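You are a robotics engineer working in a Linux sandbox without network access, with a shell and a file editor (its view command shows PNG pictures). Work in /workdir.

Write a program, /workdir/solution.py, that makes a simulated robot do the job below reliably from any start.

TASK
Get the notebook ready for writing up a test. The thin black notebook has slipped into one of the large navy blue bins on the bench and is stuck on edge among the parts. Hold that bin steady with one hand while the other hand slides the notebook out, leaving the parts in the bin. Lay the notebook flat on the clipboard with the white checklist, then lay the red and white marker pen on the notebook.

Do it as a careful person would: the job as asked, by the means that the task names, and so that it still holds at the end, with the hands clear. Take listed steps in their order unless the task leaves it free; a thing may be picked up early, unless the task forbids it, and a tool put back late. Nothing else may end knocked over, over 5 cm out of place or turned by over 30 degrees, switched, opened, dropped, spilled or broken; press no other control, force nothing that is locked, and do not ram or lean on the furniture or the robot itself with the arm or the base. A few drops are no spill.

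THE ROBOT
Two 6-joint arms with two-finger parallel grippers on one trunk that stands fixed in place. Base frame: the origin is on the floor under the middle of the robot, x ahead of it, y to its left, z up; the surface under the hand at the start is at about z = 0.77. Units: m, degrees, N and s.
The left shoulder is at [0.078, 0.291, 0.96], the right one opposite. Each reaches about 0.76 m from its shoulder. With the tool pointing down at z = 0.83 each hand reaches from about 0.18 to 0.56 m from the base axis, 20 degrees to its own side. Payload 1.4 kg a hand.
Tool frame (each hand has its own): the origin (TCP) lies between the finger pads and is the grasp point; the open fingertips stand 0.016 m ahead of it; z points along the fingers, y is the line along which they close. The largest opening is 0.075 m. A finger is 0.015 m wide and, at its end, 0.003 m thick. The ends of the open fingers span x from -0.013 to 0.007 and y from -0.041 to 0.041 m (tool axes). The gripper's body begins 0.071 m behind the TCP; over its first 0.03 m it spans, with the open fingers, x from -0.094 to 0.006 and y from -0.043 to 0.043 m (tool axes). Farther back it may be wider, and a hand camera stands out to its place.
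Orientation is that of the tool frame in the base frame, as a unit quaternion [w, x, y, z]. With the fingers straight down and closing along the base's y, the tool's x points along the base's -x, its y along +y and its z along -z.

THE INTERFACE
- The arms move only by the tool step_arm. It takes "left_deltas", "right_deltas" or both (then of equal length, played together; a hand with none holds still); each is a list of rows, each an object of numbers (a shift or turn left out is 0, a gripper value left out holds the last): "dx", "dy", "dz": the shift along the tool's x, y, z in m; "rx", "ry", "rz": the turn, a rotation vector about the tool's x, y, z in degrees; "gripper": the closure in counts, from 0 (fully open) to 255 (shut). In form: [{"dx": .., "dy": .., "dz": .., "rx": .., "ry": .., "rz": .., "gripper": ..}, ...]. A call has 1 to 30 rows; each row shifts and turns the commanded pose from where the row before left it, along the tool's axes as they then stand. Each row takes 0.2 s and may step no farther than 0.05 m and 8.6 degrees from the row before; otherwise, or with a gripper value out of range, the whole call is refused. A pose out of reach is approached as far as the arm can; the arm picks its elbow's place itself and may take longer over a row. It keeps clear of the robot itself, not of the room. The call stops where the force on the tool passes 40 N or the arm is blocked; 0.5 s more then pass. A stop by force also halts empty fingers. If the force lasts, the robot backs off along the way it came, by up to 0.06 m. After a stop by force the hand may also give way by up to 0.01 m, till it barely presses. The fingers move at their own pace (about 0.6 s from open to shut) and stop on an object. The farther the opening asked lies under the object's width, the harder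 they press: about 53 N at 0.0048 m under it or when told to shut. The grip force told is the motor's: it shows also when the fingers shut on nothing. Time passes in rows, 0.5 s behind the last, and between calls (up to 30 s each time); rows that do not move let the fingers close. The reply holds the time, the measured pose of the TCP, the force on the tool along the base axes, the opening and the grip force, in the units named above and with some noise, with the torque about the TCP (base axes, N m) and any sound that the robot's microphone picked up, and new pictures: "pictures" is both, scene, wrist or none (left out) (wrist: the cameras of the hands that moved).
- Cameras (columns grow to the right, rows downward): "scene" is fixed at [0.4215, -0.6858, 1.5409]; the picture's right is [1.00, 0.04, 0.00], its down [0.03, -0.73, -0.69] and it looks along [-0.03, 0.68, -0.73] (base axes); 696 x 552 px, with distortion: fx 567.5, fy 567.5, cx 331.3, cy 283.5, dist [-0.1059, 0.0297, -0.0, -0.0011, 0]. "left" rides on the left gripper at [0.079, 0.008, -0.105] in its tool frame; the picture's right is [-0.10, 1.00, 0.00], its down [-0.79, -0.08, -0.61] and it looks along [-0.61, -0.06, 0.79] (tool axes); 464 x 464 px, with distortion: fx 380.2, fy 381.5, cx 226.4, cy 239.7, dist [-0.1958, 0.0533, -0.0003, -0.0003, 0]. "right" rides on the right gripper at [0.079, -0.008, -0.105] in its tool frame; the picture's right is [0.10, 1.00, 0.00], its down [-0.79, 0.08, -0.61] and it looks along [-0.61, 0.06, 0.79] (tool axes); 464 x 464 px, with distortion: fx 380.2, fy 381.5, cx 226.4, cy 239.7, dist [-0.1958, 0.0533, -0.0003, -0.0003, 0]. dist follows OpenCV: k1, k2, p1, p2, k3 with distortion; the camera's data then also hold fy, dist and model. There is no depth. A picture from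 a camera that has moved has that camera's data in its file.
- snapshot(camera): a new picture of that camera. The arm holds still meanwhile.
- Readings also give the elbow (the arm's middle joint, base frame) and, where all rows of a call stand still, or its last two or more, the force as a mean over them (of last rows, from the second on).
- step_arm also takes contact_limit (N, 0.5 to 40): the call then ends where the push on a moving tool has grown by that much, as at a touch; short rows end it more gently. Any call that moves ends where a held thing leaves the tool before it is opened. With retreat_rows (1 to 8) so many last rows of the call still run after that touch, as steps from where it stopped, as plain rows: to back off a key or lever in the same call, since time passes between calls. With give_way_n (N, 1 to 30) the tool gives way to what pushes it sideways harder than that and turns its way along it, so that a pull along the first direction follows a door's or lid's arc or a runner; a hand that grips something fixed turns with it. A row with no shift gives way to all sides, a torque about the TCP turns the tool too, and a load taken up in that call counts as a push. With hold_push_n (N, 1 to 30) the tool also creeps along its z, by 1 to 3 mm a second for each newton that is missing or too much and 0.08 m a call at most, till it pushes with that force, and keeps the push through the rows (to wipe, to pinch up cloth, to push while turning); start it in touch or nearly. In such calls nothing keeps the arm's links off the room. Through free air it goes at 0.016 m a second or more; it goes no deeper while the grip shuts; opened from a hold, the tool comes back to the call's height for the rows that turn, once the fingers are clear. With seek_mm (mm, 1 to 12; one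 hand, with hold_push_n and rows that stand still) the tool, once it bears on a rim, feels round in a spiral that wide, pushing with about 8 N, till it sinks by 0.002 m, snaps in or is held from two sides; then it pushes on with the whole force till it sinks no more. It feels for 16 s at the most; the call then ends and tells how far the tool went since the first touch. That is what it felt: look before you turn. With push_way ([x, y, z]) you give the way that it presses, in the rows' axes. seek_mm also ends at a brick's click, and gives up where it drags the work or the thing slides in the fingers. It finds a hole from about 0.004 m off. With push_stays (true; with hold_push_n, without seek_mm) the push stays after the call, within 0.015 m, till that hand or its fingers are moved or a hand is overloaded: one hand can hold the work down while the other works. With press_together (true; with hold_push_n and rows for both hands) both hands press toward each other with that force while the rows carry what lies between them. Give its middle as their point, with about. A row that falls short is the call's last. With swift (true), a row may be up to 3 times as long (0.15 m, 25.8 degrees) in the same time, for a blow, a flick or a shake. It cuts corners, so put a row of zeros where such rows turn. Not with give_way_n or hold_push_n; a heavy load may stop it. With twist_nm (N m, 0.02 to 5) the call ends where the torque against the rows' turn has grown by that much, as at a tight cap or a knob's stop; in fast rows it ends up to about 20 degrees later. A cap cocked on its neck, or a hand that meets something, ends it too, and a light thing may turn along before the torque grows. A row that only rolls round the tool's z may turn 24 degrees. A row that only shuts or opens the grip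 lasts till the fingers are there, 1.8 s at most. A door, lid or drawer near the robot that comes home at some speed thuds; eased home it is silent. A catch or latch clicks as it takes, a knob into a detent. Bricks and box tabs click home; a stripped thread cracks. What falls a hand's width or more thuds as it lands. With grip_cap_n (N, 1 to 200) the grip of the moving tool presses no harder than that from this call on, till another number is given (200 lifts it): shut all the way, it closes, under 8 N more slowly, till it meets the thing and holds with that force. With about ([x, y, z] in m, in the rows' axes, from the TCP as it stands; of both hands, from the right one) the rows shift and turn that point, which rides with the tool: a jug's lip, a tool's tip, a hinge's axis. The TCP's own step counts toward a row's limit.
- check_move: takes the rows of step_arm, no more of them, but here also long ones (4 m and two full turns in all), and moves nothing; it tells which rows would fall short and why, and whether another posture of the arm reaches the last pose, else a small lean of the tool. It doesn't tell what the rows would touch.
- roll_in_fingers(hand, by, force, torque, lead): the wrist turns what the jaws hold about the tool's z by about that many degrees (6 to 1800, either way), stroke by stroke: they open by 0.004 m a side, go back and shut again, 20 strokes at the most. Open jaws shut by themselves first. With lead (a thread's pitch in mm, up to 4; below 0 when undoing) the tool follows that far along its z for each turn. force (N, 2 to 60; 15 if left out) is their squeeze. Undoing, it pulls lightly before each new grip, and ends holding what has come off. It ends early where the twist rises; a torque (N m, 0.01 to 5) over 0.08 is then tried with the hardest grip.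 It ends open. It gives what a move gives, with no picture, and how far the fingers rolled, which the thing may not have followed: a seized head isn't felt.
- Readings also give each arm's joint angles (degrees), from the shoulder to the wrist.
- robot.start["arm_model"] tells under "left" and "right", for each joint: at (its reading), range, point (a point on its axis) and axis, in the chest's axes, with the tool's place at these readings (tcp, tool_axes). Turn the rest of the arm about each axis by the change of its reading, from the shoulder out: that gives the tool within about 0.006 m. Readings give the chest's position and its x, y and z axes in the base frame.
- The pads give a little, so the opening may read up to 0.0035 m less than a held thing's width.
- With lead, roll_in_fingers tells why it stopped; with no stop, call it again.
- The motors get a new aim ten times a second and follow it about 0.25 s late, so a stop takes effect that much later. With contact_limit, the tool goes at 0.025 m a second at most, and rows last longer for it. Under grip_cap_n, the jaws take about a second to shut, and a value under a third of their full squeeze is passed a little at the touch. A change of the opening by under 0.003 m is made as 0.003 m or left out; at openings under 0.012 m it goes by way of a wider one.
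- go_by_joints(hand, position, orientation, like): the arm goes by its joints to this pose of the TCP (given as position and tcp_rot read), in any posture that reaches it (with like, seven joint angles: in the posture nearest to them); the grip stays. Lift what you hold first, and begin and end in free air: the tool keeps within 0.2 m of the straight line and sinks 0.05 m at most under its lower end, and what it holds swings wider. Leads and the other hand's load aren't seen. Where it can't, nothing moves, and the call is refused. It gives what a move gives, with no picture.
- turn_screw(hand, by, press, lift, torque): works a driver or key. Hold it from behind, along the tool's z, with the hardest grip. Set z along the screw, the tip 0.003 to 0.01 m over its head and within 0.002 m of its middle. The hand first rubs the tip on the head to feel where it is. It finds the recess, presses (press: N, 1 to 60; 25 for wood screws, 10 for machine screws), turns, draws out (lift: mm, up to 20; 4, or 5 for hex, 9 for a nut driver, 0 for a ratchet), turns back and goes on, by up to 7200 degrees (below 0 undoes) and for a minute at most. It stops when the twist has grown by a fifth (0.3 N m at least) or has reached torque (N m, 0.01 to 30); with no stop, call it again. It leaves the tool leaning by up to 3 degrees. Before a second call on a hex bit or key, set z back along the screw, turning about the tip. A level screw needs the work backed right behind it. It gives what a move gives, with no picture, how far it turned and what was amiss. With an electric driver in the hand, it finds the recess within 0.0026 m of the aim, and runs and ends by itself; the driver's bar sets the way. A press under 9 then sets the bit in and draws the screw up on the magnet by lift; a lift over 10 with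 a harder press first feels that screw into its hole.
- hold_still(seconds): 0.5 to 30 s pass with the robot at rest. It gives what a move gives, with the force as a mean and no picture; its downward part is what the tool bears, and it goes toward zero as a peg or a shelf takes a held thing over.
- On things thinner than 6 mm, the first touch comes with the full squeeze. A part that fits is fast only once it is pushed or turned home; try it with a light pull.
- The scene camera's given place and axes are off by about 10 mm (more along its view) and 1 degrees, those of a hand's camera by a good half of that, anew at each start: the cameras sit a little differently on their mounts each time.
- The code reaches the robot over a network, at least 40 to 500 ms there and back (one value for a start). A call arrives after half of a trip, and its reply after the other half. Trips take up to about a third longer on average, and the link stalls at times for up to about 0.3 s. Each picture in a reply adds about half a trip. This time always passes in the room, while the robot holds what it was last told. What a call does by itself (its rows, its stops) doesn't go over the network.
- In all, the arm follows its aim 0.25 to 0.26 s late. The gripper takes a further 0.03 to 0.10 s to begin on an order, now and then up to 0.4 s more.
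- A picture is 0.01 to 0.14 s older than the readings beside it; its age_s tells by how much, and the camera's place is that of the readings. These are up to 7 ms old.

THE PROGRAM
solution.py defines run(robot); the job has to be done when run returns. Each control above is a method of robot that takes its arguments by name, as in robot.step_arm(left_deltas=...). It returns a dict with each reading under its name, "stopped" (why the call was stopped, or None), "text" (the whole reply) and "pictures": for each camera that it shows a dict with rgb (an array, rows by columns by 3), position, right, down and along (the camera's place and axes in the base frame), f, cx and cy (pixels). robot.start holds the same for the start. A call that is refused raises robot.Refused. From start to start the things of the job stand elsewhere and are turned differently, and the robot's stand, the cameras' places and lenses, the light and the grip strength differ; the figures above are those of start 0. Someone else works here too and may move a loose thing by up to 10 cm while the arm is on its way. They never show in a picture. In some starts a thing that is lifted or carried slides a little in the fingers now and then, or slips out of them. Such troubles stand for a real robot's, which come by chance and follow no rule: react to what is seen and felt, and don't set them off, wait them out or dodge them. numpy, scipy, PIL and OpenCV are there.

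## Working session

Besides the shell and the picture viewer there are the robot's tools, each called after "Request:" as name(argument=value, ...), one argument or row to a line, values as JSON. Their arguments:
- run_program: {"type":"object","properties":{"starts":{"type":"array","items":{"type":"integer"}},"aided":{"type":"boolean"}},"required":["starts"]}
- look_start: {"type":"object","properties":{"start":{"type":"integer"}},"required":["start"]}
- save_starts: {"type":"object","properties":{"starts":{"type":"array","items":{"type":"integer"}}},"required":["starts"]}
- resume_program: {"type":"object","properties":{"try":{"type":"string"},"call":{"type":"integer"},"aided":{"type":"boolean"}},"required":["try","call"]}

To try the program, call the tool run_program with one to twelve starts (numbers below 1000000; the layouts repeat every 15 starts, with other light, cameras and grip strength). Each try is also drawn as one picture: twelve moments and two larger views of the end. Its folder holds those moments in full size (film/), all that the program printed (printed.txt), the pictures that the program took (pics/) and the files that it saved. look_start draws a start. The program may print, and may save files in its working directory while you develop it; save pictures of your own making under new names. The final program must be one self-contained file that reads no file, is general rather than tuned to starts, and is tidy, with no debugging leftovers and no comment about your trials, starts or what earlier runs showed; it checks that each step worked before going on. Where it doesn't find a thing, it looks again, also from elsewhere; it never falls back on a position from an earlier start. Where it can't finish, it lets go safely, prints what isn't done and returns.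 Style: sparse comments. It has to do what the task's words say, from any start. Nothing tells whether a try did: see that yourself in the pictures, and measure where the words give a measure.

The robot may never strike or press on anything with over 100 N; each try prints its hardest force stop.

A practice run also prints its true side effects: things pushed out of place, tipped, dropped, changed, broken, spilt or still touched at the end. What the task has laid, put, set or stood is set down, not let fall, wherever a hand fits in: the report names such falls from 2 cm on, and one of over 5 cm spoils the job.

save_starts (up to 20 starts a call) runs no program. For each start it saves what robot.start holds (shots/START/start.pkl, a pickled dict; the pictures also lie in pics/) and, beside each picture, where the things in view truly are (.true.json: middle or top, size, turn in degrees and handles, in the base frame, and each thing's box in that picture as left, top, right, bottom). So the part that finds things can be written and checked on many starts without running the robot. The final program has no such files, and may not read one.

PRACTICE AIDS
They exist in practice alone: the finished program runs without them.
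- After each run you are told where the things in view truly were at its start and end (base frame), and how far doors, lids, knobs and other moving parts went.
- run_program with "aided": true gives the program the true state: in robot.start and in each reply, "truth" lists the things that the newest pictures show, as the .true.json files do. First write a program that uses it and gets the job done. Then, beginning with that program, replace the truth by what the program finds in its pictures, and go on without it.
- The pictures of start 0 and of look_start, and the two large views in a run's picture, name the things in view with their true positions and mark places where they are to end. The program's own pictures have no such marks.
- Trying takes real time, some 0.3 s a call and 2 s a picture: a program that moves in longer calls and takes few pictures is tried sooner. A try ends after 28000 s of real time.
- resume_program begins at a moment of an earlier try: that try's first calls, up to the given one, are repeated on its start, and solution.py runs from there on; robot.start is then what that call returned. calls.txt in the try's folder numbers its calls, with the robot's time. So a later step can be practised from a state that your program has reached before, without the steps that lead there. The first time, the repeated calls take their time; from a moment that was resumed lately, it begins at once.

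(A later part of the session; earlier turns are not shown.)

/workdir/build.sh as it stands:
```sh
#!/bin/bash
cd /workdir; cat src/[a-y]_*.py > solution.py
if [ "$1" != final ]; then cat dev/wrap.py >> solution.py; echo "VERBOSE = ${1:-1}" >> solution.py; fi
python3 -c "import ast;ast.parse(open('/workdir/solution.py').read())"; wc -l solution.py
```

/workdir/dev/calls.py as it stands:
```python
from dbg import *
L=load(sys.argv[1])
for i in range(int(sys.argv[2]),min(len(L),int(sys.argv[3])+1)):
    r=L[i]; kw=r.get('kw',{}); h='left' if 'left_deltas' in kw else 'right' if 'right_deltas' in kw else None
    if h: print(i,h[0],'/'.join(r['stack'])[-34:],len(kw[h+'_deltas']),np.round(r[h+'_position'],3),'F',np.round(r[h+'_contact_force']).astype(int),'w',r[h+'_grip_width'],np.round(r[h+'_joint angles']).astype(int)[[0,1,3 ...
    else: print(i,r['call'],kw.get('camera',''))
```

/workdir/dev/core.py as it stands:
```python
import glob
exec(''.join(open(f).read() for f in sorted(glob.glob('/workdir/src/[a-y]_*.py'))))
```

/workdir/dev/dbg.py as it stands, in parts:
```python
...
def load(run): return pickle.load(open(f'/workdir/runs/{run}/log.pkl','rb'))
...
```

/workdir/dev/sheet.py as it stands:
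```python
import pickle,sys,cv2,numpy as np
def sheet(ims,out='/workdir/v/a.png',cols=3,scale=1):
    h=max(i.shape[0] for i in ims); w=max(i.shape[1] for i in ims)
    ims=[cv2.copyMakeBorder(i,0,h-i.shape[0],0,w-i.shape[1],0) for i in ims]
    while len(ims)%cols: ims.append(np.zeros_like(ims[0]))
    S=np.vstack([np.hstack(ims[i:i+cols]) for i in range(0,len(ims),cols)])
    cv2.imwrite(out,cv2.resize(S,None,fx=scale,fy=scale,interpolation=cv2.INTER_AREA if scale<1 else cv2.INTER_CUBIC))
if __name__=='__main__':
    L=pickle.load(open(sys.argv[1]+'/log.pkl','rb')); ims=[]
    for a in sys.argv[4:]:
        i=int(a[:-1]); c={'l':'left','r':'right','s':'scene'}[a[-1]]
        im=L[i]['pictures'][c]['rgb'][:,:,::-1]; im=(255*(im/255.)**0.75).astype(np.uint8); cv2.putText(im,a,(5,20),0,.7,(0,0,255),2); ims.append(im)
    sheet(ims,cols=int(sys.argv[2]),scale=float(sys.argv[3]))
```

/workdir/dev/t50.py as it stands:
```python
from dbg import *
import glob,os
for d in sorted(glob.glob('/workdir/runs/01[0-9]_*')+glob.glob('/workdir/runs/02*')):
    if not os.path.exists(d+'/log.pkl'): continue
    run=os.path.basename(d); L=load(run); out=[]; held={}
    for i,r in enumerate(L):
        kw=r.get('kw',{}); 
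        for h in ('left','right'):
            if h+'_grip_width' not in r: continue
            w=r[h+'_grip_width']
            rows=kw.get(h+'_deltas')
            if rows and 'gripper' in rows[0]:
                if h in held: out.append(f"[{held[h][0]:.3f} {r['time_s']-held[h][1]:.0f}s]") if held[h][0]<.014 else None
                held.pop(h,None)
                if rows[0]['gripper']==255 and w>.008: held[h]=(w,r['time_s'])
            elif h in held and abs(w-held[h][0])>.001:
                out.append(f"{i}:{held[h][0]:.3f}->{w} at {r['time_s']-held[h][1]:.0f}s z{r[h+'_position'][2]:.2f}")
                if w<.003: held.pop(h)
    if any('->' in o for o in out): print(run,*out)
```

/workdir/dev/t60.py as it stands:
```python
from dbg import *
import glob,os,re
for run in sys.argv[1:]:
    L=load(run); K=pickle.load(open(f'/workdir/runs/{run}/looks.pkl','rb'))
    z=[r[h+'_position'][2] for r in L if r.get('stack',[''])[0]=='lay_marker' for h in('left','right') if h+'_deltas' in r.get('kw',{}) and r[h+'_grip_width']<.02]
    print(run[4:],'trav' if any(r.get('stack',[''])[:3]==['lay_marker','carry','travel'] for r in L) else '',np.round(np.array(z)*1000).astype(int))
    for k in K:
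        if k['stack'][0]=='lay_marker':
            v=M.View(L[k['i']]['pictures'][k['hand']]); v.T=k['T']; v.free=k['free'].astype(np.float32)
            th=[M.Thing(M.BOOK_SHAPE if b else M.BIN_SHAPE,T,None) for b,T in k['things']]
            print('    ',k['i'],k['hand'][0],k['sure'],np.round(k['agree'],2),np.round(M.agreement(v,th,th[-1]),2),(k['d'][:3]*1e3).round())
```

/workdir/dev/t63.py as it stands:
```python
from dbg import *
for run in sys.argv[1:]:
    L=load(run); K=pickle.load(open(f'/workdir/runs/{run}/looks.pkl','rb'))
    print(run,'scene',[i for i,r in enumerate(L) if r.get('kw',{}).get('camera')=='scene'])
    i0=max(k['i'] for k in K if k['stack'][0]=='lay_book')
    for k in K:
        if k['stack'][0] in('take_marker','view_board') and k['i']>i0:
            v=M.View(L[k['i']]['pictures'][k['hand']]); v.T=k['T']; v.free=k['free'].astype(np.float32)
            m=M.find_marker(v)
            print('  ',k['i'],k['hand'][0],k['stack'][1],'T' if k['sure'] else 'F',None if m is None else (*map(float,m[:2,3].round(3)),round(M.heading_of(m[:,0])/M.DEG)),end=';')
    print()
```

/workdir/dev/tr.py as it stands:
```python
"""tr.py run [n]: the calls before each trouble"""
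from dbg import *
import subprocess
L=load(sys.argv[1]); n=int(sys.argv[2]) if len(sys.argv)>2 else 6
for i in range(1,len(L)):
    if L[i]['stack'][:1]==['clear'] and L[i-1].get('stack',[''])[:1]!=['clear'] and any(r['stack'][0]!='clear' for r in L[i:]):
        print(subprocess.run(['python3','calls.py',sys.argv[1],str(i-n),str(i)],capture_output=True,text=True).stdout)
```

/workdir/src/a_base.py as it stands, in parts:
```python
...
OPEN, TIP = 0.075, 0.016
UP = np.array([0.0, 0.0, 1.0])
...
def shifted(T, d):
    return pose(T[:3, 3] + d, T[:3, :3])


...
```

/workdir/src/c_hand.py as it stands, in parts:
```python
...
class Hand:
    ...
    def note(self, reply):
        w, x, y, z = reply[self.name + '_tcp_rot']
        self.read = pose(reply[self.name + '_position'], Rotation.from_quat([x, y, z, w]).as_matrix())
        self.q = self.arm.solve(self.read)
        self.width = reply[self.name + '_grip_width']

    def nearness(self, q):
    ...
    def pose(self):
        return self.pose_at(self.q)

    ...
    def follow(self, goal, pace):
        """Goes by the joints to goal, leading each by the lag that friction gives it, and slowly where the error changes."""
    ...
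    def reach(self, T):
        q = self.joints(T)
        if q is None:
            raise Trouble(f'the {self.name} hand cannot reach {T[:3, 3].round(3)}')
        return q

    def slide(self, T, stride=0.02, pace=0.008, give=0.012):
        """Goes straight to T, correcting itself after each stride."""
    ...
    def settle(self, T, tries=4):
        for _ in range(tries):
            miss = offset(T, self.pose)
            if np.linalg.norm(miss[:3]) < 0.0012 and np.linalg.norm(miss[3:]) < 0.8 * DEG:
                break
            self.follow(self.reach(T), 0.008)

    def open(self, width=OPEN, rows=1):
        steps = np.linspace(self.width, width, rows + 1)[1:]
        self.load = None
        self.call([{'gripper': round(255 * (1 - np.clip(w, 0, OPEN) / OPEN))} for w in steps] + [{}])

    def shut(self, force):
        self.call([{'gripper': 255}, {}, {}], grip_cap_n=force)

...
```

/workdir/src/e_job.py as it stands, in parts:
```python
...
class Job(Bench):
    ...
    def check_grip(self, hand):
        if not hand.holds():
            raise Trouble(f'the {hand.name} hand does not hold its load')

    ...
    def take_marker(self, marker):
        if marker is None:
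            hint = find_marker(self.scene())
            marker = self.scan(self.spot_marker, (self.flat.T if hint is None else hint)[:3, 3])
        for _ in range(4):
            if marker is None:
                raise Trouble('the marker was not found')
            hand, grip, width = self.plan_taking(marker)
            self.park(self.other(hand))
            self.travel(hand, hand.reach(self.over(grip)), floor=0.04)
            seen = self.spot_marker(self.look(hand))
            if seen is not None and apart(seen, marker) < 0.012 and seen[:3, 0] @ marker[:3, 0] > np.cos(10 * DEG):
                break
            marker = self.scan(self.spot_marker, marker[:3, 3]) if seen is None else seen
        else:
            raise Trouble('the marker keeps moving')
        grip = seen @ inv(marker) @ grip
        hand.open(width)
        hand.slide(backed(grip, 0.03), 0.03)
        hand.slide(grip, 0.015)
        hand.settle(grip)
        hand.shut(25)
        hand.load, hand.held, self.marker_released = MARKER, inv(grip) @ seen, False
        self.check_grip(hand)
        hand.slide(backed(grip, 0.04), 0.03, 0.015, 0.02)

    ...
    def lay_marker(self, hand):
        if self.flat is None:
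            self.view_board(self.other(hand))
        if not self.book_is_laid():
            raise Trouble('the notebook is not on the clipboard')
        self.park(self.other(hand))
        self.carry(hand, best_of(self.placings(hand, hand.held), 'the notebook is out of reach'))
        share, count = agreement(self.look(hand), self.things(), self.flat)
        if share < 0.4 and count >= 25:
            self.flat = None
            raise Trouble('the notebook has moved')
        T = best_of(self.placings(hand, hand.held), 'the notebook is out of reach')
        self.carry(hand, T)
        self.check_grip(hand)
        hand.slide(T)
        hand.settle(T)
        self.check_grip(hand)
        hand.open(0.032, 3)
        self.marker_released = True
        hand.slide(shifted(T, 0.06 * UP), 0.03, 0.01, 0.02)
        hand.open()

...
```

Request:
run_program(
  starts=[7,59,64,75,86,89,82,92,93,94,95,96],
)

```text
start 7: the program ran to its end; ended at 294 s after 160 calls; force stops 0; side effects: none; picture: runs/026_start7/film.png
truly, at the start (base frame, m): large navy bin middle [0.714, 0.065, 0.82], turned -116.0 degrees; notebook middle [0.687, 0.088, 0.836], turned -98.0 degrees; clipboard middle [0.355, -0.168, 0.779], turned -26.0 degrees; marker pen middle [0.463, 0.183, 0.779], turned -108.0 degrees; small solenoid middle [0.433, -0.377, 0.811], turned -116.0 degrees; small motor middle [0.502, -0.232, 0.811], turned -116.0 degrees; nylon bush middle [0.489, -0.387, 0.811], turned -116.0 degrees; large navy bin middle [0.499, -0.386, 0.82], turned -116.0 degrees; small solenoid middle [0.552, -0.255, 0.811], turned -116.0 degrees; large navy bin middle [0.553, -0.273, 0.82], turned -116.0 degrees; small motor middle [0.537, -0.415, 0.811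], turned -116.0 degrees; nylon bush middle [0.598, -0.287, 0.811], turned -116.0 degrees; nylon bush middle [0.56, -0.111, 0.811], turned -116.0 degrees; small motor middle [0.6, -0.155, 0.811], turned -116.0 degrees; large navy bin middle [0.606, -0.16, 0.82], turned -116.0 degrees; wooden strip middle [0.23, -0.48, 0.775], turned -115.0 degrees
truly, at the end (base frame, m): large navy bin middle [0.715, 0.065, 0.82], turned -116.0 degrees; notebook middle [0.358, -0.164, 0.78], turned -59.0 degrees; clipboard middle [0.355, -0.168, 0.779], turned -25.0 degrees; marker pen middle [0.36, -0.165, 0.796], turned -150.0 degrees; wooden strip middle [0.23, -0.48, 0.775], turned -115.0 degrees; small solenoid middle [0.433, -0.377, 0.811], turned -116.0 degrees; nylon bush middle [0.489, -0.387, 0.811], turned -116.0 degrees; large navy bin middle [0.499, -0.386, 0.82], turned -116.0 degrees; small motor middle [0.537, -0.415, 0.811], turned -116.0 degrees; small motor middle [0.502, -0.232, 0.811], turned -116.0 degrees; small solenoid middle [0.552, -0.255, 0.811], turned -116.0 degrees; large navy bin middle [0.553, -0.273, 0.82], turned -116.0 degrees; small sky blue bin middle [0.634, -0.496, 1.074], turned -116.0 degrees; nylon bush middle [0.598, -0.287, 0.811], turned -116.0 degrees
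truly, parts that move: top workshop drawer slides from 0 (shut) to 400 (open) mm: 0 at the start, 0 to 0 on the way, 0 at the end
Done.
calls 161 time 293.6

start 59: the program ran to its end; ended at 346 s after 182 calls; force stops 0; side effects: none; picture: runs/026_start59/film.png
truly, at the start (base frame, m): large navy bin middle [0.714, 0.065, 0.82], turned -116.0 degrees; notebook middle [0.687, 0.088, 0.836], turned -98.0 degrees; clipboard middle [0.355, -0.168, 0.779], turned -26.0 degrees; marker pen middle [0.442, 0.056, 0.779], turned -174.0 degrees; small motor middle [0.502, -0.233, 0.811], turned -116.0 degrees; nylon bush middle [0.56, -0.111, 0.811], turned -116.0 degrees; small solenoid middle [0.433, -0.377, 0.811], turned -116.0 degrees; small solenoid middle [0.552, -0.255, 0.811], turned -116.0 degrees; small solenoid middle [0.595, -0.038, 0.811], turned -116.0 degrees; small motor middle [0.6, -0.155, 0.811], turned -116.0 degrees; large navy bin middle [0.552, -0.273, 0.82], turned -116.0 degrees; large navy bin middle [0.606, -0.161, 0.82], turned -116.0 degrees; nylon bush middle [0.489, -0.387, 0.811], turned -116.0 degrees; small motor middle [0.654, 0.084, 0.811], turned -116.0 degrees; large navy bin middle [0.498, -0.386, 0.82], turned -116.0 degrees
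truly, at the end (base frame, m): large navy bin middle [0.715, 0.065, 0.82], turned -116.0 degrees; notebook middle [0.357, -0.176, 0.78], turned -59.0 degrees; clipboard middle [0.355, -0.168, 0.779], turned -26.0 degrees; marker pen middle [0.35, -0.184, 0.796], turned -149.0 degrees; wooden strip middle [0.23, -0.48, 0.775], turned -116.0 degrees; small solenoid middle [0.433, -0.377, 0.811], turned -116.0 degrees; nylon bush middle [0.489, -0.387, 0.811], turned -116.0 degrees; large navy bin middle [0.498, -0.386, 0.82], turned -116.0 degrees; small motor middle [0.537, -0.415, 0.811], turned -116.0 degrees; small motor middle [0.502, -0.233, 0.811], turned -116.0 degrees; small solenoid middle [0.552, -0.255, 0.811], turned -116.0 degrees; large navy bin middle [0.552, -0.273, 0.82], turned -116.0 degrees; nylon bush middle [0.598, -0.287, 0.811], turned -116.0 degrees
truly, parts that move: top workshop drawer slides from 0 (shut) to 400 (open) mm: 0 at the start, 0 to 0 on the way, 0 at the end
in hand [ 45. -59.]
in hand [ 47. -57.]
Trouble: the notebook has slid in the fingers
Done.
calls 183 time 346.0

start 64: the program ran to its end; ended at 357 s after 200 calls; force stops 0; side effects: none; picture: runs/026_start64/film.png
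truly, at the start (base frame, m): large navy bin middle [0.714, 0.065, 0.82], turned -116.0 degrees; notebook middle [0.687, 0.088, 0.836], turned -98.0 degrees; clipboard middle [0.355, -0.168, 0.779], turned -26.0 degrees; marker pen middle [0.424, 0.115, 0.779], turned 20.0 degrees; small motor middle [0.502, -0.233, 0.811], turned -116.0 degrees; nylon bush middle [0.56, -0.111, 0.811], turned -116.0 degrees; small solenoid middle [0.433, -0.377, 0.811], turned -116.0 degrees; small solenoid middle [0.595, -0.038, 0.811], turned -116.0 degrees; small motor middle [0.6, -0.155, 0.811], turned -116.0 degrees; large navy bin middle [0.552, -0.273, 0.82], turned -116.0 degrees; large navy bin middle [0.606, -0.161, 0.82], turned -116.0 degrees; nylon bush middle [0.489, -0.387, 0.811], turned -116.0 degrees; small motor middle [0.654, 0.084, 0.811], turned -116.0 degrees; nylon bush middle [0.645, -0.062, 0.811], turned -116.0 degrees; large navy bin middle [0.498, -0.386, 0.82], turned -116.0 degrees
truly, at the end (base frame, m): large navy bin middle [0.715, 0.065, 0.82], turned -116.0 degrees; notebook middle [0.354, -0.165, 0.78], turned -57.0 degrees; clipboard middle [0.355, -0.168, 0.779], turned -26.0 degrees; marker pen middle [0.357, -0.168, 0.795], turned 32.0 degrees; wooden strip middle [0.23, -0.48, 0.775], turned -116.0 degrees; small solenoid middle [0.433, -0.377, 0.811], turned -116.0 degrees; nylon bush middle [0.489, -0.387, 0.811], turned -116.0 degrees; large navy bin middle [0.498, -0.386, 0.82], turned -116.0 degrees; small motor middle [0.537, -0.415, 0.811], turned -116.0 degrees; small motor middle [0.502, -0.233, 0.811], turned -116.0 degrees; small solenoid middle [0.552, -0.255, 0.811], turned -116.0 degrees; large navy bin middle [0.552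, -0.273, 0.82], turned -116.0 degrees; small sky blue bin middle [0.634, -0.496, 1.074], turned -116.0 degrees; nylon bush middle [0.598, -0.287, 0.811], turned -116.0 degrees
truly, parts that move: top workshop drawer slides from 0 (shut) to 400 (open) mm: 0 at the start, 0 to 0 on the way, 0 at the end
in hand [ 42. -63.]
Trouble: the right hand does not hold its load
Done.
calls 201 time 356.9

start 75: the program ran to its end; ended at 310 s after 168 calls; force stops 0; side effects: none; picture: runs/026_start75/film.png
truly, at the start (base frame, m): large navy bin middle [0.714, 0.065, 0.82], turned -116.0 degrees; notebook middle [0.687, 0.088, 0.836], turned -98.0 degrees; clipboard middle [0.355, -0.168, 0.779], turned -26.0 degrees; marker pen middle [0.458, 0.092, 0.779], turned 16.0 degrees; small motor middle [0.502, -0.233, 0.811], turned -116.0 degrees; nylon bush middle [0.56, -0.111, 0.811], turned -116.0 degrees; small solenoid middle [0.595, -0.038, 0.811], turned -116.0 degrees; small solenoid middle [0.552, -0.255, 0.811], turned -116.0 degrees; small solenoid middle [0.433, -0.377, 0.811], turned -116.0 degrees; small motor middle [0.6, -0.155, 0.811], turned -116.0 degrees; large navy bin middle [0.552, -0.273, 0.82], turned -116.0 degrees; large navy bin middle [0.606, -0.161, 0.82], turned -116.0 degrees; small motor middle [0.654, 0.084, 0.811], turned -116.0 degrees; nylon bush middle [0.489, -0.387, 0.811], turned -116.0 degrees; nylon bush middle [0.645, -0.062, 0.811], turned -116.0 degrees; nylon bush middle [0.598, -0.287, 0.811], turned -116.0 degrees
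truly, at the end (base frame, m): large navy bin middle [0.714, 0.064, 0.82], turned -116.0 degrees; notebook middle [0.361, -0.169, 0.78], turned -72.0 degrees; clipboard middle [0.355, -0.168, 0.779], turned -26.0 degrees; marker pen middle [0.359, -0.172, 0.796], turned -163.0 degrees; wooden strip middle [0.23, -0.48, 0.775], turned -116.0 degrees; small solenoid middle [0.433, -0.377, 0.811], turned -116.0 degrees; nylon bush middle [0.489, -0.387, 0.811], turned -116.0 degrees; large navy bin middle [0.498, -0.386, 0.82], turned -116.0 degrees; small motor middle [0.537, -0.415, 0.811], turned -116.0 degrees; small motor middle [0.502, -0.233, 0.811], turned -116.0 degrees; small solenoid middle [0.552, -0.255, 0.811], turned -116.0 degrees; large navy bin middle [0.552, -0.273, 0.82], turned -116.0 degrees; small sky blue bin middle [0.634, -0.496, 1.074], turned -116.0 degrees; nylon bush middle [0.598, -0.287, 0.811], turned -116.0 degrees
truly, parts that move: top workshop drawer slides from 0 (shut) to 400 (open) mm: 0 at the start, 0 to 0 on the way, 0 at the end
Done.
calls 169 time 310.1

start 86: the program ran to its end; ended at 329 s after 173 calls; force stops 0; side effects: none; picture: runs/026_start86/film.png
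truly, at the start (base frame, m): large navy bin middle [0.714, 0.065, 0.82], turned -116.0 degrees; notebook middle [0.687, 0.088, 0.836], turned -98.0 degrees; clipboard middle [0.355, -0.168, 0.779], turned -26.0 degrees; marker pen middle [0.436, 0.143, 0.779], turned 89.0 degrees; small motor middle [0.502, -0.233, 0.811], turned -116.0 degrees; nylon bush middle [0.56, -0.111, 0.811], turned -116.0 degrees; small solenoid middle [0.595, -0.038, 0.811], turned -116.0 degrees; small solenoid middle [0.552, -0.255, 0.811], turned -116.0 degrees; small motor middle [0.6, -0.155, 0.811], turned -116.0 degrees; small solenoid middle [0.433, -0.377, 0.811], turned -116.0 degrees; large navy bin middle [0.552, -0.273, 0.82], turned -116.0 degrees; large navy bin middle [0.606, -0.161, 0.82], turned -116.0 degrees; small motor middle [0.654, 0.084, 0.811], turned -116.0 degrees; nylon bush middle [0.645, -0.062, 0.811], turned -116.0 degrees; nylon bush middle [0.489, -0.387, 0.811], turned -116.0 degrees; nylon bush middle [0.598, -0.287, 0.811], turned -116.0 degrees
truly, at the end (base frame, m): large navy bin middle [0.715, 0.065, 0.82], turned -116.0 degrees; notebook middle [0.352, -0.178, 0.78], turned -57.0 degrees; clipboard middle [0.355, -0.168, 0.779], turned -26.0 degrees; marker pen middle [0.353, -0.181, 0.796], turned -147.0 degrees; wooden strip middle [0.23, -0.48, 0.775], turned -116.0 degrees; small solenoid middle [0.433, -0.377, 0.811], turned -116.0 degrees; nylon bush middle [0.489, -0.387, 0.811], turned -116.0 degrees; large navy bin middle [0.498, -0.386, 0.82], turned -116.0 degrees; small motor middle [0.537, -0.415, 0.811], turned -116.0 degrees; small motor middle [0.502, -0.233, 0.811], turned -116.0 degrees; small solenoid middle [0.552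, -0.255, 0.811], turned -116.0 degrees; large navy bin middle [0.552, -0.273, 0.82], turned -116.0 degrees; small sky blue bin middle [0.634, -0.496, 1.074], turned -116.0 degrees; nylon bush middle [0.598, -0.287, 0.811], turned -116.0 degrees
truly, parts that move: top workshop drawer slides from 0 (shut) to 400 (open) mm: 0 at the start, 0 to 0 on the way, 0 at the end
in hand [ 42. -76.]
Trouble: the notebook has slid in the fingers
Done.
calls 174 time 329.1

start 89: the program ran to its end; ended at 351 s after 191 calls; force stops 0; side effects: none; picture: runs/026_start89/film.png
truly, at the start (base frame, m): large navy bin middle [0.714, 0.065, 0.82], turned -116.0 degrees; notebook middle [0.687, 0.088, 0.836], turned -98.0 degrees; clipboard middle [0.355, -0.168, 0.779], turned -26.0 degrees; marker pen middle [0.442, 0.056, 0.779], turned -174.0 degrees; small motor middle [0.502, -0.232, 0.811], turned -116.0 degrees; nylon bush middle [0.56, -0.111, 0.811], turned -116.0 degrees; small solenoid middle [0.595, -0.038, 0.811], turned -116.0 degrees; small solenoid middle [0.552, -0.255, 0.811], turned -116.0 degrees; small solenoid middle [0.433, -0.377, 0.811], turned -116.0 degrees; small motor middle [0.6, -0.155, 0.811], turned -116.0 degrees; large navy bin middle [0.553, -0.273, 0.82], turned -116.0 degrees; large navy bin middle [0.606, -0.16, 0.82], turned -116.0 degrees; small motor middle [0.654, 0.084, 0.811], turned -116.0 degrees; nylon bush middle [0.645, -0.062, 0.811], turned -116.0 degrees; nylon bush middle [0.489, -0.387, 0.811], turned -116.0 degrees
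truly, at the end (base frame, m): large navy bin middle [0.715, 0.065, 0.82], turned -116.0 degrees; notebook middle [0.359, -0.164, 0.78], turned -60.0 degrees; clipboard middle [0.355, -0.168, 0.779], turned -25.0 degrees; marker pen middle [0.355, -0.167, 0.796], turned -150.0 degrees; wooden strip middle [0.23, -0.48, 0.775], turned -115.0 degrees; small solenoid middle [0.433, -0.377, 0.811], turned -116.0 degrees; nylon bush middle [0.489, -0.387, 0.811], turned -116.0 degrees; large navy bin middle [0.499, -0.386, 0.82], turned -116.0 degrees; small motor middle [0.537, -0.415, 0.811], turned -116.0 degrees; small motor middle [0.502, -0.232, 0.811], turned -116.0 degrees; large navy bin middle [0.553, -0.273, 0.82], turned -116.0 degrees; small solenoid middle [0.552, -0.255, 0.811], turned -116.0 degrees; small sky blue bin middle [0.634, -0.496, 1.074], turned -116.0 degrees; nylon bush middle [0.598, -0.287, 0.811], turned -116.0 degrees
truly, parts that move: top workshop drawer slides from 0 (shut) to 400 (open) mm: 0 at the start, 0 to 0 on the way, 0 at the end
in hand [ 44. -62.]
in hand [ 44. -63.]
Trouble: the right hand does not hold its load
Done.
calls 192 time 350.8

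start 82: the program ran to its end; ended at 381 s after 220 calls; force stops 0; side effects: none; picture: runs/026_start82/film.png
truly, at the start (base frame, m): large navy bin middle [0.714, 0.065, 0.82], turned -116.0 degrees; notebook middle [0.687, 0.088, 0.836], turned -98.0 degrees; clipboard middle [0.355, -0.168, 0.779], turned -26.0 degrees; marker pen middle [0.463, 0.183, 0.779], turned -108.0 degrees; small motor middle [0.502, -0.233, 0.811], turned -116.0 degrees; nylon bush middle [0.56, -0.111, 0.811], turned -116.0 degrees; small solenoid middle [0.595, -0.038, 0.811], turned -116.0 degrees; small solenoid middle [0.552, -0.255, 0.811], turned -116.0 degrees; small motor middle [0.6, -0.155, 0.811], turned -116.0 degrees; small solenoid middle [0.433, -0.377, 0.811], turned -116.0 degrees; small motor middle [0.654, 0.084, 0.811], turned -116.0 degrees; large navy bin middle [0.552, -0.273, 0.82], turned -116.0 degrees; large navy bin middle [0.606, -0.161, 0.82], turned -116.0 degrees; nylon bush middle [0.645, -0.062, 0.811], turned -116.0 degrees; nylon bush middle [0.489, -0.387, 0.811], turned -116.0 degrees
truly, at the end (base frame, m): large navy bin middle [0.715, 0.064, 0.82], turned -115.0 degrees; notebook middle [0.36, -0.174, 0.78], turned -60.0 degrees; clipboard middle [0.355, -0.168, 0.779], turned -26.0 degrees; marker pen middle [0.355, -0.178, 0.796], turned -150.0 degrees; wooden strip middle [0.23, -0.48, 0.775], turned -116.0 degrees; small solenoid middle [0.433, -0.377, 0.811], turned -116.0 degrees; nylon bush middle [0.489, -0.387, 0.811], turned -116.0 degrees; large navy bin middle [0.498, -0.386, 0.82], turned -116.0 degrees; small motor middle [0.537, -0.415, 0.811], turned -116.0 degrees; small motor middle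 [0.502, -0.233, 0.811], turned -116.0 degrees; small solenoid middle [0.552, -0.255, 0.811], turned -116.0 degrees; large navy bin middle [0.552, -0.273, 0.82], turned -116.0 degrees; small sky blue bin middle [0.634, -0.496, 1.074], turned -116.0 degrees; nylon bush middle [0.598, -0.287, 0.811], turned -116.0 degrees
truly, parts that move: top workshop drawer slides from 0 (shut) to 400 (open) mm: 0 at the start, 0 to 0 on the way, 0 at the end
in hand [ 41. -54.]
in hand [ 42. -55.]
Trouble: the notebook has slid in the fingers
Done.
calls 221 time 380.9

start 92: the program ran to its end; ended at 319 s after 179 calls; force stops 0; side effects: none; picture: runs/026_start92/film.png
truly, at the start (base frame, m): large navy bin middle [0.714, 0.065, 0.82], turned -116.0 degrees; notebook middle [0.687, 0.088, 0.836], turned -98.0 degrees; clipboard middle [0.355, -0.168, 0.779], turned -26.0 degrees; marker pen middle [0.463, 0.13, 0.779], turned -36.0 degrees; small motor middle [0.502, -0.233, 0.811], turned -116.0 degrees; nylon bush middle [0.56, -0.111, 0.811], turned -116.0 degrees; small solenoid middle [0.433, -0.377, 0.811], turned -116.0 degrees; small solenoid middle [0.552, -0.255, 0.811], turned -116.0 degrees; small solenoid middle [0.595, -0.038, 0.811], turned -116.0 degrees; small motor middle [0.6, -0.155, 0.811], turned -116.0 degrees; small motor middle [0.654, 0.084, 0.811], turned -116.0 degrees; large navy bin middle [0.552, -0.273, 0.82], turned -116.0 degrees; large navy bin middle [0.606, -0.161, 0.82], turned -116.0 degrees; nylon bush middle [0.489, -0.387, 0.811], turned -116.0 degrees; nylon bush middle [0.645, -0.062, 0.811], turned -116.0 degrees; wide sky blue bin middle [0.657, 0.281, 0.805], turned -116.0 degrees
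truly, at the end (base frame, m): large navy bin middle [0.715, 0.064, 0.82], turned -115.0 degrees; notebook middle [0.361, -0.165, 0.78], turned -65.0 degrees; clipboard middle [0.355, -0.168, 0.779], turned -26.0 degrees; marker pen middle [0.36, -0.167, 0.796], turned -155.0 degrees; wooden strip middle [0.23, -0.48, 0.775], turned -116.0 degrees; small solenoid middle [0.433, -0.377, 0.811], turned -116.0 degrees; nylon bush middle [0.489, -0.387, 0.811], turned -116.0 degrees; large navy bin middle [0.498, -0.386, 0.82], turned -116.0 degrees; small motor middle [0.537, -0.415, 0.811], turned -116.0 degrees; small motor middle [0.502, -0.233, 0.811], turned -116.0 degrees; small solenoid middle [0.552, -0.255, 0.811], turned -116.0 degrees; large navy bin middle [0.552, -0.273, 0.82], turned -116.0 degrees; small sky blue bin middle [0.634, -0.496, 1.074], turned -116.0 degrees; nylon bush middle [0.598, -0.287, 0.811], turned -116.0 degrees
truly, parts that move: top workshop drawer slides from 0 (shut) to 400 (open) mm: 0 at the start, 0 to 0 on the way, 0 at the end
Done.
calls 180 time 319.4

start 93: the program ran to its end; ended at 358 s after 184 calls; force stops 0; side effects: none; picture: runs/026_start93/film.png
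truly, at the start (base frame, m): large navy bin middle [0.714, 0.065, 0.82], turned -116.0 degrees; notebook middle [0.687, 0.088, 0.836], turned -98.0 degrees; clipboard middle [0.355, -0.168, 0.779], turned -26.0 degrees; marker pen middle [0.464, 0.191, 0.779], turned 29.0 degrees; small motor middle [0.502, -0.233, 0.811], turned -116.0 degrees; nylon bush middle [0.56, -0.111, 0.811], turned -116.0 degrees; small solenoid middle [0.433, -0.377, 0.811], turned -116.0 degrees; small solenoid middle [0.552, -0.255, 0.811], turned -116.0 degrees; small solenoid middle [0.595, -0.038, 0.811], turned -116.0 degrees; small motor middle [0.6, -0.155, 0.811], turned -116.0 degrees; large navy bin middle [0.552, -0.273, 0.82], turned -116.0 degrees; large navy bin middle [0.606, -0.161, 0.82], turned -116.0 degrees; nylon bush middle [0.489, -0.387, 0.811], turned -116.0 degrees; nylon bush middle [0.645, -0.062, 0.811], turned -116.0 degrees; large navy bin middle [0.498, -0.386, 0.82], turned -116.0 degrees; nylon bush middle [0.598, -0.287, 0.811], turned -116.0 degrees
truly, at the end (base frame, m): large navy bin middle [0.714, 0.065, 0.82], turned -116.0 degrees; notebook middle [0.337, -0.167, 0.78], turned -80.0 degrees; clipboard middle [0.355, -0.168, 0.779], turned -26.0 degrees; marker pen middle [0.335, -0.165, 0.796], turned -170.0 degrees; wooden strip middle [0.23, -0.48, 0.775], turned -116.0 degrees; small solenoid middle [0.433, -0.377, 0.811], turned -116.0 degrees; nylon bush middle [0.489, -0.387, 0.811], turned -116.0 degrees; large navy bin middle [0.498, -0.386, 0.82], turned -116.0 degrees; small motor middle [0.537, -0.415, 0.811], turned -116.0 degrees; small motor middle [0.502, -0.233, 0.811], turned -116.0 degrees; small solenoid middle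 [0.552, -0.255, 0.811], turned -116.0 degrees; large navy bin middle [0.552, -0.273, 0.82], turned -116.0 degrees; small sky blue bin middle [0.634, -0.496, 1.074], turned -116.0 degrees; nylon bush middle [0.598, -0.287, 0.811], turned -116.0 degrees
truly, parts that move: top workshop drawer slides from 0 (shut) to 400 (open) mm: 0 at the start, 0 to 0 on the way, 0 at the end
Done.
calls 185 time 358.1

start 94: the program ran to its end; ended at 262 s after 158 calls; force stops 0; side effects: none; picture: runs/026_start94/film.png
truly, at the start (base frame, m): large navy bin middle [0.714, 0.065, 0.82], turned -116.0 degrees; notebook middle [0.687, 0.088, 0.836], turned -98.0 degrees; clipboard middle [0.355, -0.168, 0.779], turned -26.0 degrees; marker pen middle [0.424, 0.115, 0.779], turned 20.0 degrees; small motor middle [0.502, -0.233, 0.811], turned -116.0 degrees; nylon bush middle [0.56, -0.111, 0.811], turned -116.0 degrees; small solenoid middle [0.595, -0.038, 0.811], turned -116.0 degrees; small solenoid middle [0.552, -0.255, 0.811], turned -116.0 degrees; small solenoid middle [0.433, -0.377, 0.811], turned -116.0 degrees; small motor middle [0.6, -0.155, 0.811], turned -116.0 degrees; large navy bin middle [0.552, -0.273, 0.82], turned -116.0 degrees; large navy bin middle [0.606, -0.161, 0.82], turned -116.0 degrees; nylon bush middle [0.489, -0.387, 0.811], turned -116.0 degrees; nylon bush middle [0.645, -0.062, 0.811], turned -116.0 degrees
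truly, at the end (base frame, m): large navy bin middle [0.715, 0.065, 0.82], turned -115.0 degrees; notebook middle [0.351, -0.174, 0.78], turned -60.0 degrees; clipboard middle [0.355, -0.168, 0.779], turned -26.0 degrees; marker pen middle [0.352, -0.179, 0.796], turned 30.0 degrees; wooden strip middle [0.23, -0.48, 0.775], turned -116.0 degrees; small solenoid middle [0.433, -0.377, 0.811], turned -116.0 degrees; nylon bush middle [0.489, -0.387, 0.811], turned -116.0 degrees; large navy bin middle [0.498, -0.386, 0.82], turned -116.0 degrees; small motor middle [0.537, -0.415, 0.811], turned -116.0 degrees; small motor middle [0.502, -0.233, 0.811], turned -116.0 degrees; small solenoid middle [0.552, -0.255, 0.811], turned -116.0 degrees; large navy bin middle [0.552, -0.273, 0.82], turned -116.0 degrees; small sky blue bin middle [0.634, -0.496, 1.074], turned -116.0 degrees; nylon bush middle [0.598, -0.287, 0.811], turned -116.0 degrees
truly, parts that move: top workshop drawer slides from 0 (shut) to 400 (open) mm: 0 at the start, 0 to 0 on the way, 0 at the end
Done.
calls 159 time 262.4

start 95: the program ran to its end; ended at 339 s after 178 calls; force stops 0; side effects: none; picture: runs/026_start95/film.png
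truly, at the start (base frame, m): large navy bin middle [0.714, 0.065, 0.82], turned -116.0 degrees; notebook middle [0.687, 0.088, 0.836], turned -98.0 degrees; clipboard middle [0.355, -0.168, 0.779], turned -26.0 degrees; marker pen middle [0.508, 0.286, 0.779], turned 112.0 degrees; small motor middle [0.502, -0.233, 0.811], turned -116.0 degrees; nylon bush middle [0.56, -0.111, 0.811], turned -116.0 degrees; small solenoid middle [0.433, -0.377, 0.811], turned -116.0 degrees; small solenoid middle [0.595, -0.038, 0.811], turned -116.0 degrees; small solenoid middle [0.552, -0.255, 0.811], turned -116.0 degrees; small motor middle [0.6, -0.155, 0.811], turned -116.0 degrees; large navy bin middle [0.552, -0.273, 0.82], turned -116.0 degrees; large navy bin middle [0.606, -0.161, 0.82], turned -116.0 degrees; small motor middle [0.654, 0.084, 0.811], turned -116.0 degrees; nylon bush middle [0.489, -0.387, 0.811], turned -116.0 degrees; nylon bush middle [0.645, -0.062, 0.811], turned -116.0 degrees
truly, at the end (base frame, m): large navy bin middle [0.715, 0.065, 0.82], turned -115.0 degrees; notebook middle [0.353, -0.172, 0.78], turned -63.0 degrees; clipboard middle [0.355, -0.168, 0.779], turned -26.0 degrees; marker pen middle [0.356, -0.18, 0.796], turned 57.0 degrees; wooden strip middle [0.23, -0.48, 0.775], turned -116.0 degrees; small solenoid middle [0.433, -0.377, 0.811], turned -116.0 degrees; nylon bush middle [0.489, -0.387, 0.811], turned -116.0 degrees; large navy bin middle [0.498, -0.386, 0.82], turned -116.0 degrees; small motor middle [0.537, -0.415, 0.811], turned -116.0 degrees; small motor middle [0.502, -0.233, 0.811], turned -116.0 degrees; small sky blue bin middle [0.634, -0.496, 1.074], turned -116.0 degrees; small solenoid middle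 [0.552, -0.255, 0.811], turned -116.0 degrees; large navy bin middle [0.552, -0.273, 0.82], turned -116.0 degrees; nylon bush middle [0.598, -0.287, 0.811], turned -116.0 degrees
truly, parts that move: top workshop drawer slides from 0 (shut) to 400 (open) mm: 0 at the start, 0 to 0 on the way, 0 at the end
Done.
calls 179 time 338.5

start 96: the program ran to its end; ended at 372 s after 167 calls; force stops 0; side effects: none; picture: runs/026_start96/film.png
truly, at the start (base frame, m): large navy bin middle [0.714, 0.065, 0.82], turned -116.0 degrees; notebook middle [0.687, 0.088, 0.836], turned -98.0 degrees; clipboard middle [0.355, -0.168, 0.779], turned -26.0 degrees; marker pen middle [0.485, 0.184, 0.779], turned 90.0 degrees; small motor middle [0.502, -0.233, 0.811], turned -116.0 degrees; nylon bush middle [0.56, -0.111, 0.811], turned -116.0 degrees; small solenoid middle [0.595, -0.038, 0.811], turned -116.0 degrees; small solenoid middle [0.552, -0.255, 0.811], turned -116.0 degrees; small solenoid middle [0.433, -0.377, 0.811], turned -116.0 degrees; small motor middle [0.6, -0.155, 0.811], turned -116.0 degrees; large navy bin middle [0.552, -0.273, 0.82], turned -116.0 degrees; large navy bin middle [0.606, -0.161, 0.82], turned -116.0 degrees; nylon bush middle [0.489, -0.387, 0.811], turned -116.0 degrees; nylon bush middle [0.645, -0.062, 0.811], turned -116.0 degrees
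truly, at the end (base frame, m): large navy bin middle [0.715, 0.065, 0.82], turned -115.0 degrees; notebook middle [0.348, -0.172, 0.78], turned -59.0 degrees; clipboard middle [0.355, -0.168, 0.779], turned -26.0 degrees; marker pen middle [0.35, -0.177, 0.796], turned 46.0 degrees; wooden strip middle [0.23, -0.48, 0.775], turned -116.0 degrees; small solenoid middle [0.433, -0.377, 0.811], turned -116.0 degrees; nylon bush middle [0.489, -0.387, 0.811], turned -116.0 degrees; large navy bin middle [0.498, -0.386, 0.82], turned -116.0 degrees; small motor middle [0.537, -0.415, 0.811], turned -116.0 degrees; small motor middle [0.502, -0.233, 0.811], turned -116.0 degrees; small sky blue bin middle [0.634, -0.496, 1.074], turned -116.0 degrees; small solenoid middle [0.552, -0.255, 0.811], turned -116.0 degrees; large navy bin middle [0.552, -0.273, 0.82], turned -116.0 degrees; nylon bush middle [0.598, -0.287, 0.811], turned -116.0 degrees
truly, parts that move: top workshop drawer slides from 0 (shut) to 400 (open) mm: 0 at the start, 0 to 0 on the way, 0 at the end
Done.
calls 168 time 371.3
```

```bash
cd /workdir/dev; python3 t50.py | grep 026; python3 t63.py 026_start82 026_start64 026_start89; python3 tr.py 026_start64 3 | cut -c1-110; python3 tr.py 026_start89 3 | cut -c1-110; python3 t60.py 026_start95 026_start96 026_start93 026_start94
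```

```text
026_start82 77:0.012->0.0178 at 7s z0.96 [0.012 88s]
026_start82 scene [3, 144]
145 r take_marker/settle/follow 1 [0.425 0.126 0.794] F [ 6  8 -1] w 0.05 [ 51  70  38  53 101  25] 
146 r take_marker/settle/follow 1 [0.425 0.125 0.797] F [ 2  2 -2] w 0.05 [ 51  70  37  54 101  26] 
147 r take_marker/shut 3 [0.426 0.126 0.802] F [-3 -3 -1] w 0.0 [ 51  69  37  54 101  26] 
148 l clear/withdraw/open 2 [0.252 0.413 1.011] F [ 2 -1  1] w 0.075 [-30 -15 110  70  90   0] 

135 r take_marker/settle/follow 1 [0.457 0.052 0.795] F [-6 -5  0] w 0.0498 [ 42  64  47  54 100  36] 
136 r take_marker/settle/follow 1 [0.455 0.051 0.787] F [5 4 1] w 0.0498 [ 42  64  50  52 100  36] 
137 r take_marker/shut 3 [0.454 0.051 0.788] F [0 0 0] w 0.0 [ 42  64  50  53 100  36] 
138 l clear/withdraw/open 2 [0.25  0.41  1.012] F [1 0 1] w 0.075 [-30 -15 110  70  90   0] 

start95  [836 836 840 844 847 851 852 852 855 851 850 848 844 839 839 842 849 852 862 856 861 858 855 863 854 851 849 848 842 838 828 820 819 817 817 817]
     146 l True [ 0.83 48.  ] [ 0.83 48.  ] [-2.  4. -3.]
start96  [837 842 840 844 844 850 836 825]
     152 l True [ 0.93 75.  ] [ 0.9 41. ] [ 3.  0. -5.]
start93  [832 838 840 841 844 843 845 840 842 836 837 837 847 841 830 825 825 823 828]
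     166 l True [ 0.76 45.  ] [ 0.76 45.  ] [  3.  -2. -15.]
start94  [839 838 836 838 835 834 834 836 822 812]
     144 r True [  0.97 105.  ] [ 0.94 50.  ] [-1. -5. -1.]Traceback (most recent call last):
  File "/workdir/dev/t63.py", line 5, in <module>
    i0=max(k['i'] for k in K if k['stack'][0]=='lay_book')
ValueError: max() iterable argument is empty
```

```bash
cd /workdir/dev; sed -i "s/if k\['stack'\]\[0\]=='lay_book')/if 'lay_book' in k['stack'])/" t63.py; python3 t63.py 026_start82 026_start64 026_start89; cat > t68.py <<'E'
from dbg import *
import glob,os
A=[];B=[]
for d in sorted(glob.glob('/workdir/runs/02[1-9]*')):
    run=os.path.basename(d); L=load(run)
    for i,r in enumerate(L):
        st=r.get('stack',[''])
        if st==['take_marker','shut']:
            h='left' if 'left_deltas' in r['kw'] else 'right'; k=i-1
            while L[k]['stack'][1]=='settle': k-=1
            z=[round(L[j][h+'_position'][2]*1e3) for j in range(k,i+1)]
            A.append((z[-1]-min(z),run[1:3]+':'+run[9:],z,r[h+'_grip_width']))
        if st==['lay_marker','open'] and L[i-1]['stack']!=st and L[i-1]['stack'][1] in('settle','slide') and L[i-1][('left' if 'left_deltas' in r['kw'] else 'right')+'_grip_width']<.02:
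            h='left' if 'left_deltas' in r['kw'] else 'right'
            B.append((h[0],[round(L[j][h+'_contact_force'][2]) for j in range(i-3,i+1)]))
print(len(A),np.bincount([a[0] for a in A]))
for a in sorted(A)[-7:]: print(a)
F=np.array([b[1] for b in B]); print(len(F)); print(np.sort(F[:,2])); print(np.sort(F[:,0]))
E
python3 t68.py
```

```text
026_start82 scene [3, 144]
   142 r peer T None;   147 r scan T None;   150 r scan T None;   153 r scan T None;   157 l scan T (0.474, 0.185, -110);   160 l look F (0.473, 0.183, -110);   191 r peer T (0.312, -0.211, -151);   194 r look T (0.322, -0.198, -151);   217 r peer T (0.37, -0.176, -152);
026_start64 scene [3, 120, 160]
   118 r peer T None;   123 r scan T None;   126 r scan T None;   129 r scan T None;   134 l scan T (0.415, 0.113, 23);   138 r look T (0.417, 0.115, 23);   158 r peer T None;   163 r scan T (0.412, 0.05, 21);   166 r look T (0.413, 0.052, 22);   197 r peer T (0.364, -0.179, 35);
026_start89 scene [3, 120, 149]
   118 r peer T None;   123 l scan T (0.454, 0.054, -176);   127 r look T (0.459, 0.054, -175);   147 r peer T None;   152 l scan T (0.548, 0.073, -163);   155 l look T (0.552, 0.074, -163);   188 r peer T (0.373, -0.168, -151);Traceback (most recent call last):
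  File "/workdir/dev/t68.py", line 15, in <module>
    B.append((h[0],[round(L[j][h+'_contact_force'][2]) for j in range(i-3,i+1)]))
                          ~~~~^^^^^^^^^^^^^^^^^^^^
KeyError: 'left_contact_force'
```

```bash
cd /workdir/dev; sed -i "s/round(L\[j\]\[h+'_contact_force'\]\[2\])/round(L[j].get(h+'_contact_force',[0,0,0])[2])/" t68.py; python3 t68.py
```

```text
85 [45  4 10  6  6  3  4  4  2  0  1]
(7, '21:68', [790, 789, 791, 794, 798, 796], 0.0156)
(7, '21:77', [789, 792, 790, 788, 792, 795], 0.016)
(7, '23:59', [789, 789, 787, 787, 792, 794], 0.0158)
(7, '25:5', [790, 791, 788, 790, 793, 795], 0.016)
(8, '21:79', [794, 794, 800, 794, 801, 802], 0.0159)
(8, '26:64', [800, 794, 794, 797, 802], 0.0)
(10, '22:86', [795, 791, 799, 791, 798, 801], 0.015)
58
[-3 -3 -2 -2 -2 -2 -1 -1 -1  0  0  0  0  0  0  0  0  0  0  0  1  1  1  1  1  1  1  1  1  1  1  2  2  2  2  2  2  2  2  2  2  2  2  2  2  3  3  3  3  3  3  3  3  4  6  9
  9 11]
[-3 -2 -2 -2 -1 -1 -1 -1 -1 -1 -1 -1  0  0  0  0  0  0  0  0  0  0  0  0  0  0  0  0  0  0  1  1  1  1  1  1  1  1  2  2  2  2  2  2  2  2  2  2  2  3  3  3  3  4  4  7
  9  9]
```

```bash
cd /workdir; python3 - <<'E'
p='src/c_hand.py'
s=open(p).read()
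s=s.replace("""        self.width = reply[self.name + '_grip_width']
""","""        self.width, self.borne = reply[self.name + '_grip_width'], reply[self.name + '_contact_force'][2]
""")
s=s.replace("""    def open(self, width=OPEN, rows=1):""","""    def touch_down(self, T, most):
        \"\"\"Sinks at T until something bears the tool, to this far below T at most.\"\"\"
        for _ in range(10):
            height = self.pose[2, 3] - T[2, 3]
            if self.borne > 4.5 or height < -most:
                break
            self.follow(self.reach(shifted(T, (height - 0.003) * UP)), 0.008)

    def open(self, width=OPEN, rows=1):""")
open(p,'w').write(s)
p='src/e_job.py'
s=open(p).read()
s=s.replace("""        hand.settle(grip)
        hand.shut(25)
""","""        hand.settle(grip, 2)
        hand.touch_down(grip, 0.006)
        hand.shut(25)
""")
s=s.replace("""        hand.settle(T)
        self.check_grip(hand)
        hand.open(0.032, 3)
""","""        hand.touch_down(T, 0.015)
        hand.slide(shifted(hand.pose, 0.002 * UP))
        self.check_grip(hand)
        hand.open(0.032, 3)
""")
open(p,'w').write(s)
E
./build.sh 0; cat > dev/t69.py <<'E'
from dbg import *
import glob,os
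for d in sorted(glob.glob('/workdir/runs/%s*'%sys.argv[1])):
    run=os.path.basename(d); L=load(run); out=[]
    for i,r in enumerate(L):
        st=r.get('stack',[''])
        h='left' if 'left_deltas' in r.get('kw',{}) else 'right'
        if st==['take_marker','shut'] or (st==['lay_marker','open'] and L[i-1][h+'_grip_width']<.02):
            k=i-1-(st[0]=='lay_marker')
            while L[k]['stack'][1]=='touch_down': k-=1
            out.append(st[0][0]+h[0]+' '+' '.join(f"{L[j][h+'_position'][2]*1e3:.0f}/{L[j][h+'_contact_force'][2]:.0f}" for j in range(k,i+1))+(f" w{r[h+'_grip_width']*1e3:.1f}" if st[0][0]=='t' else ''))
    print(run[9:],' | '.join(out))
E
```

```text
1524 solution.py
```

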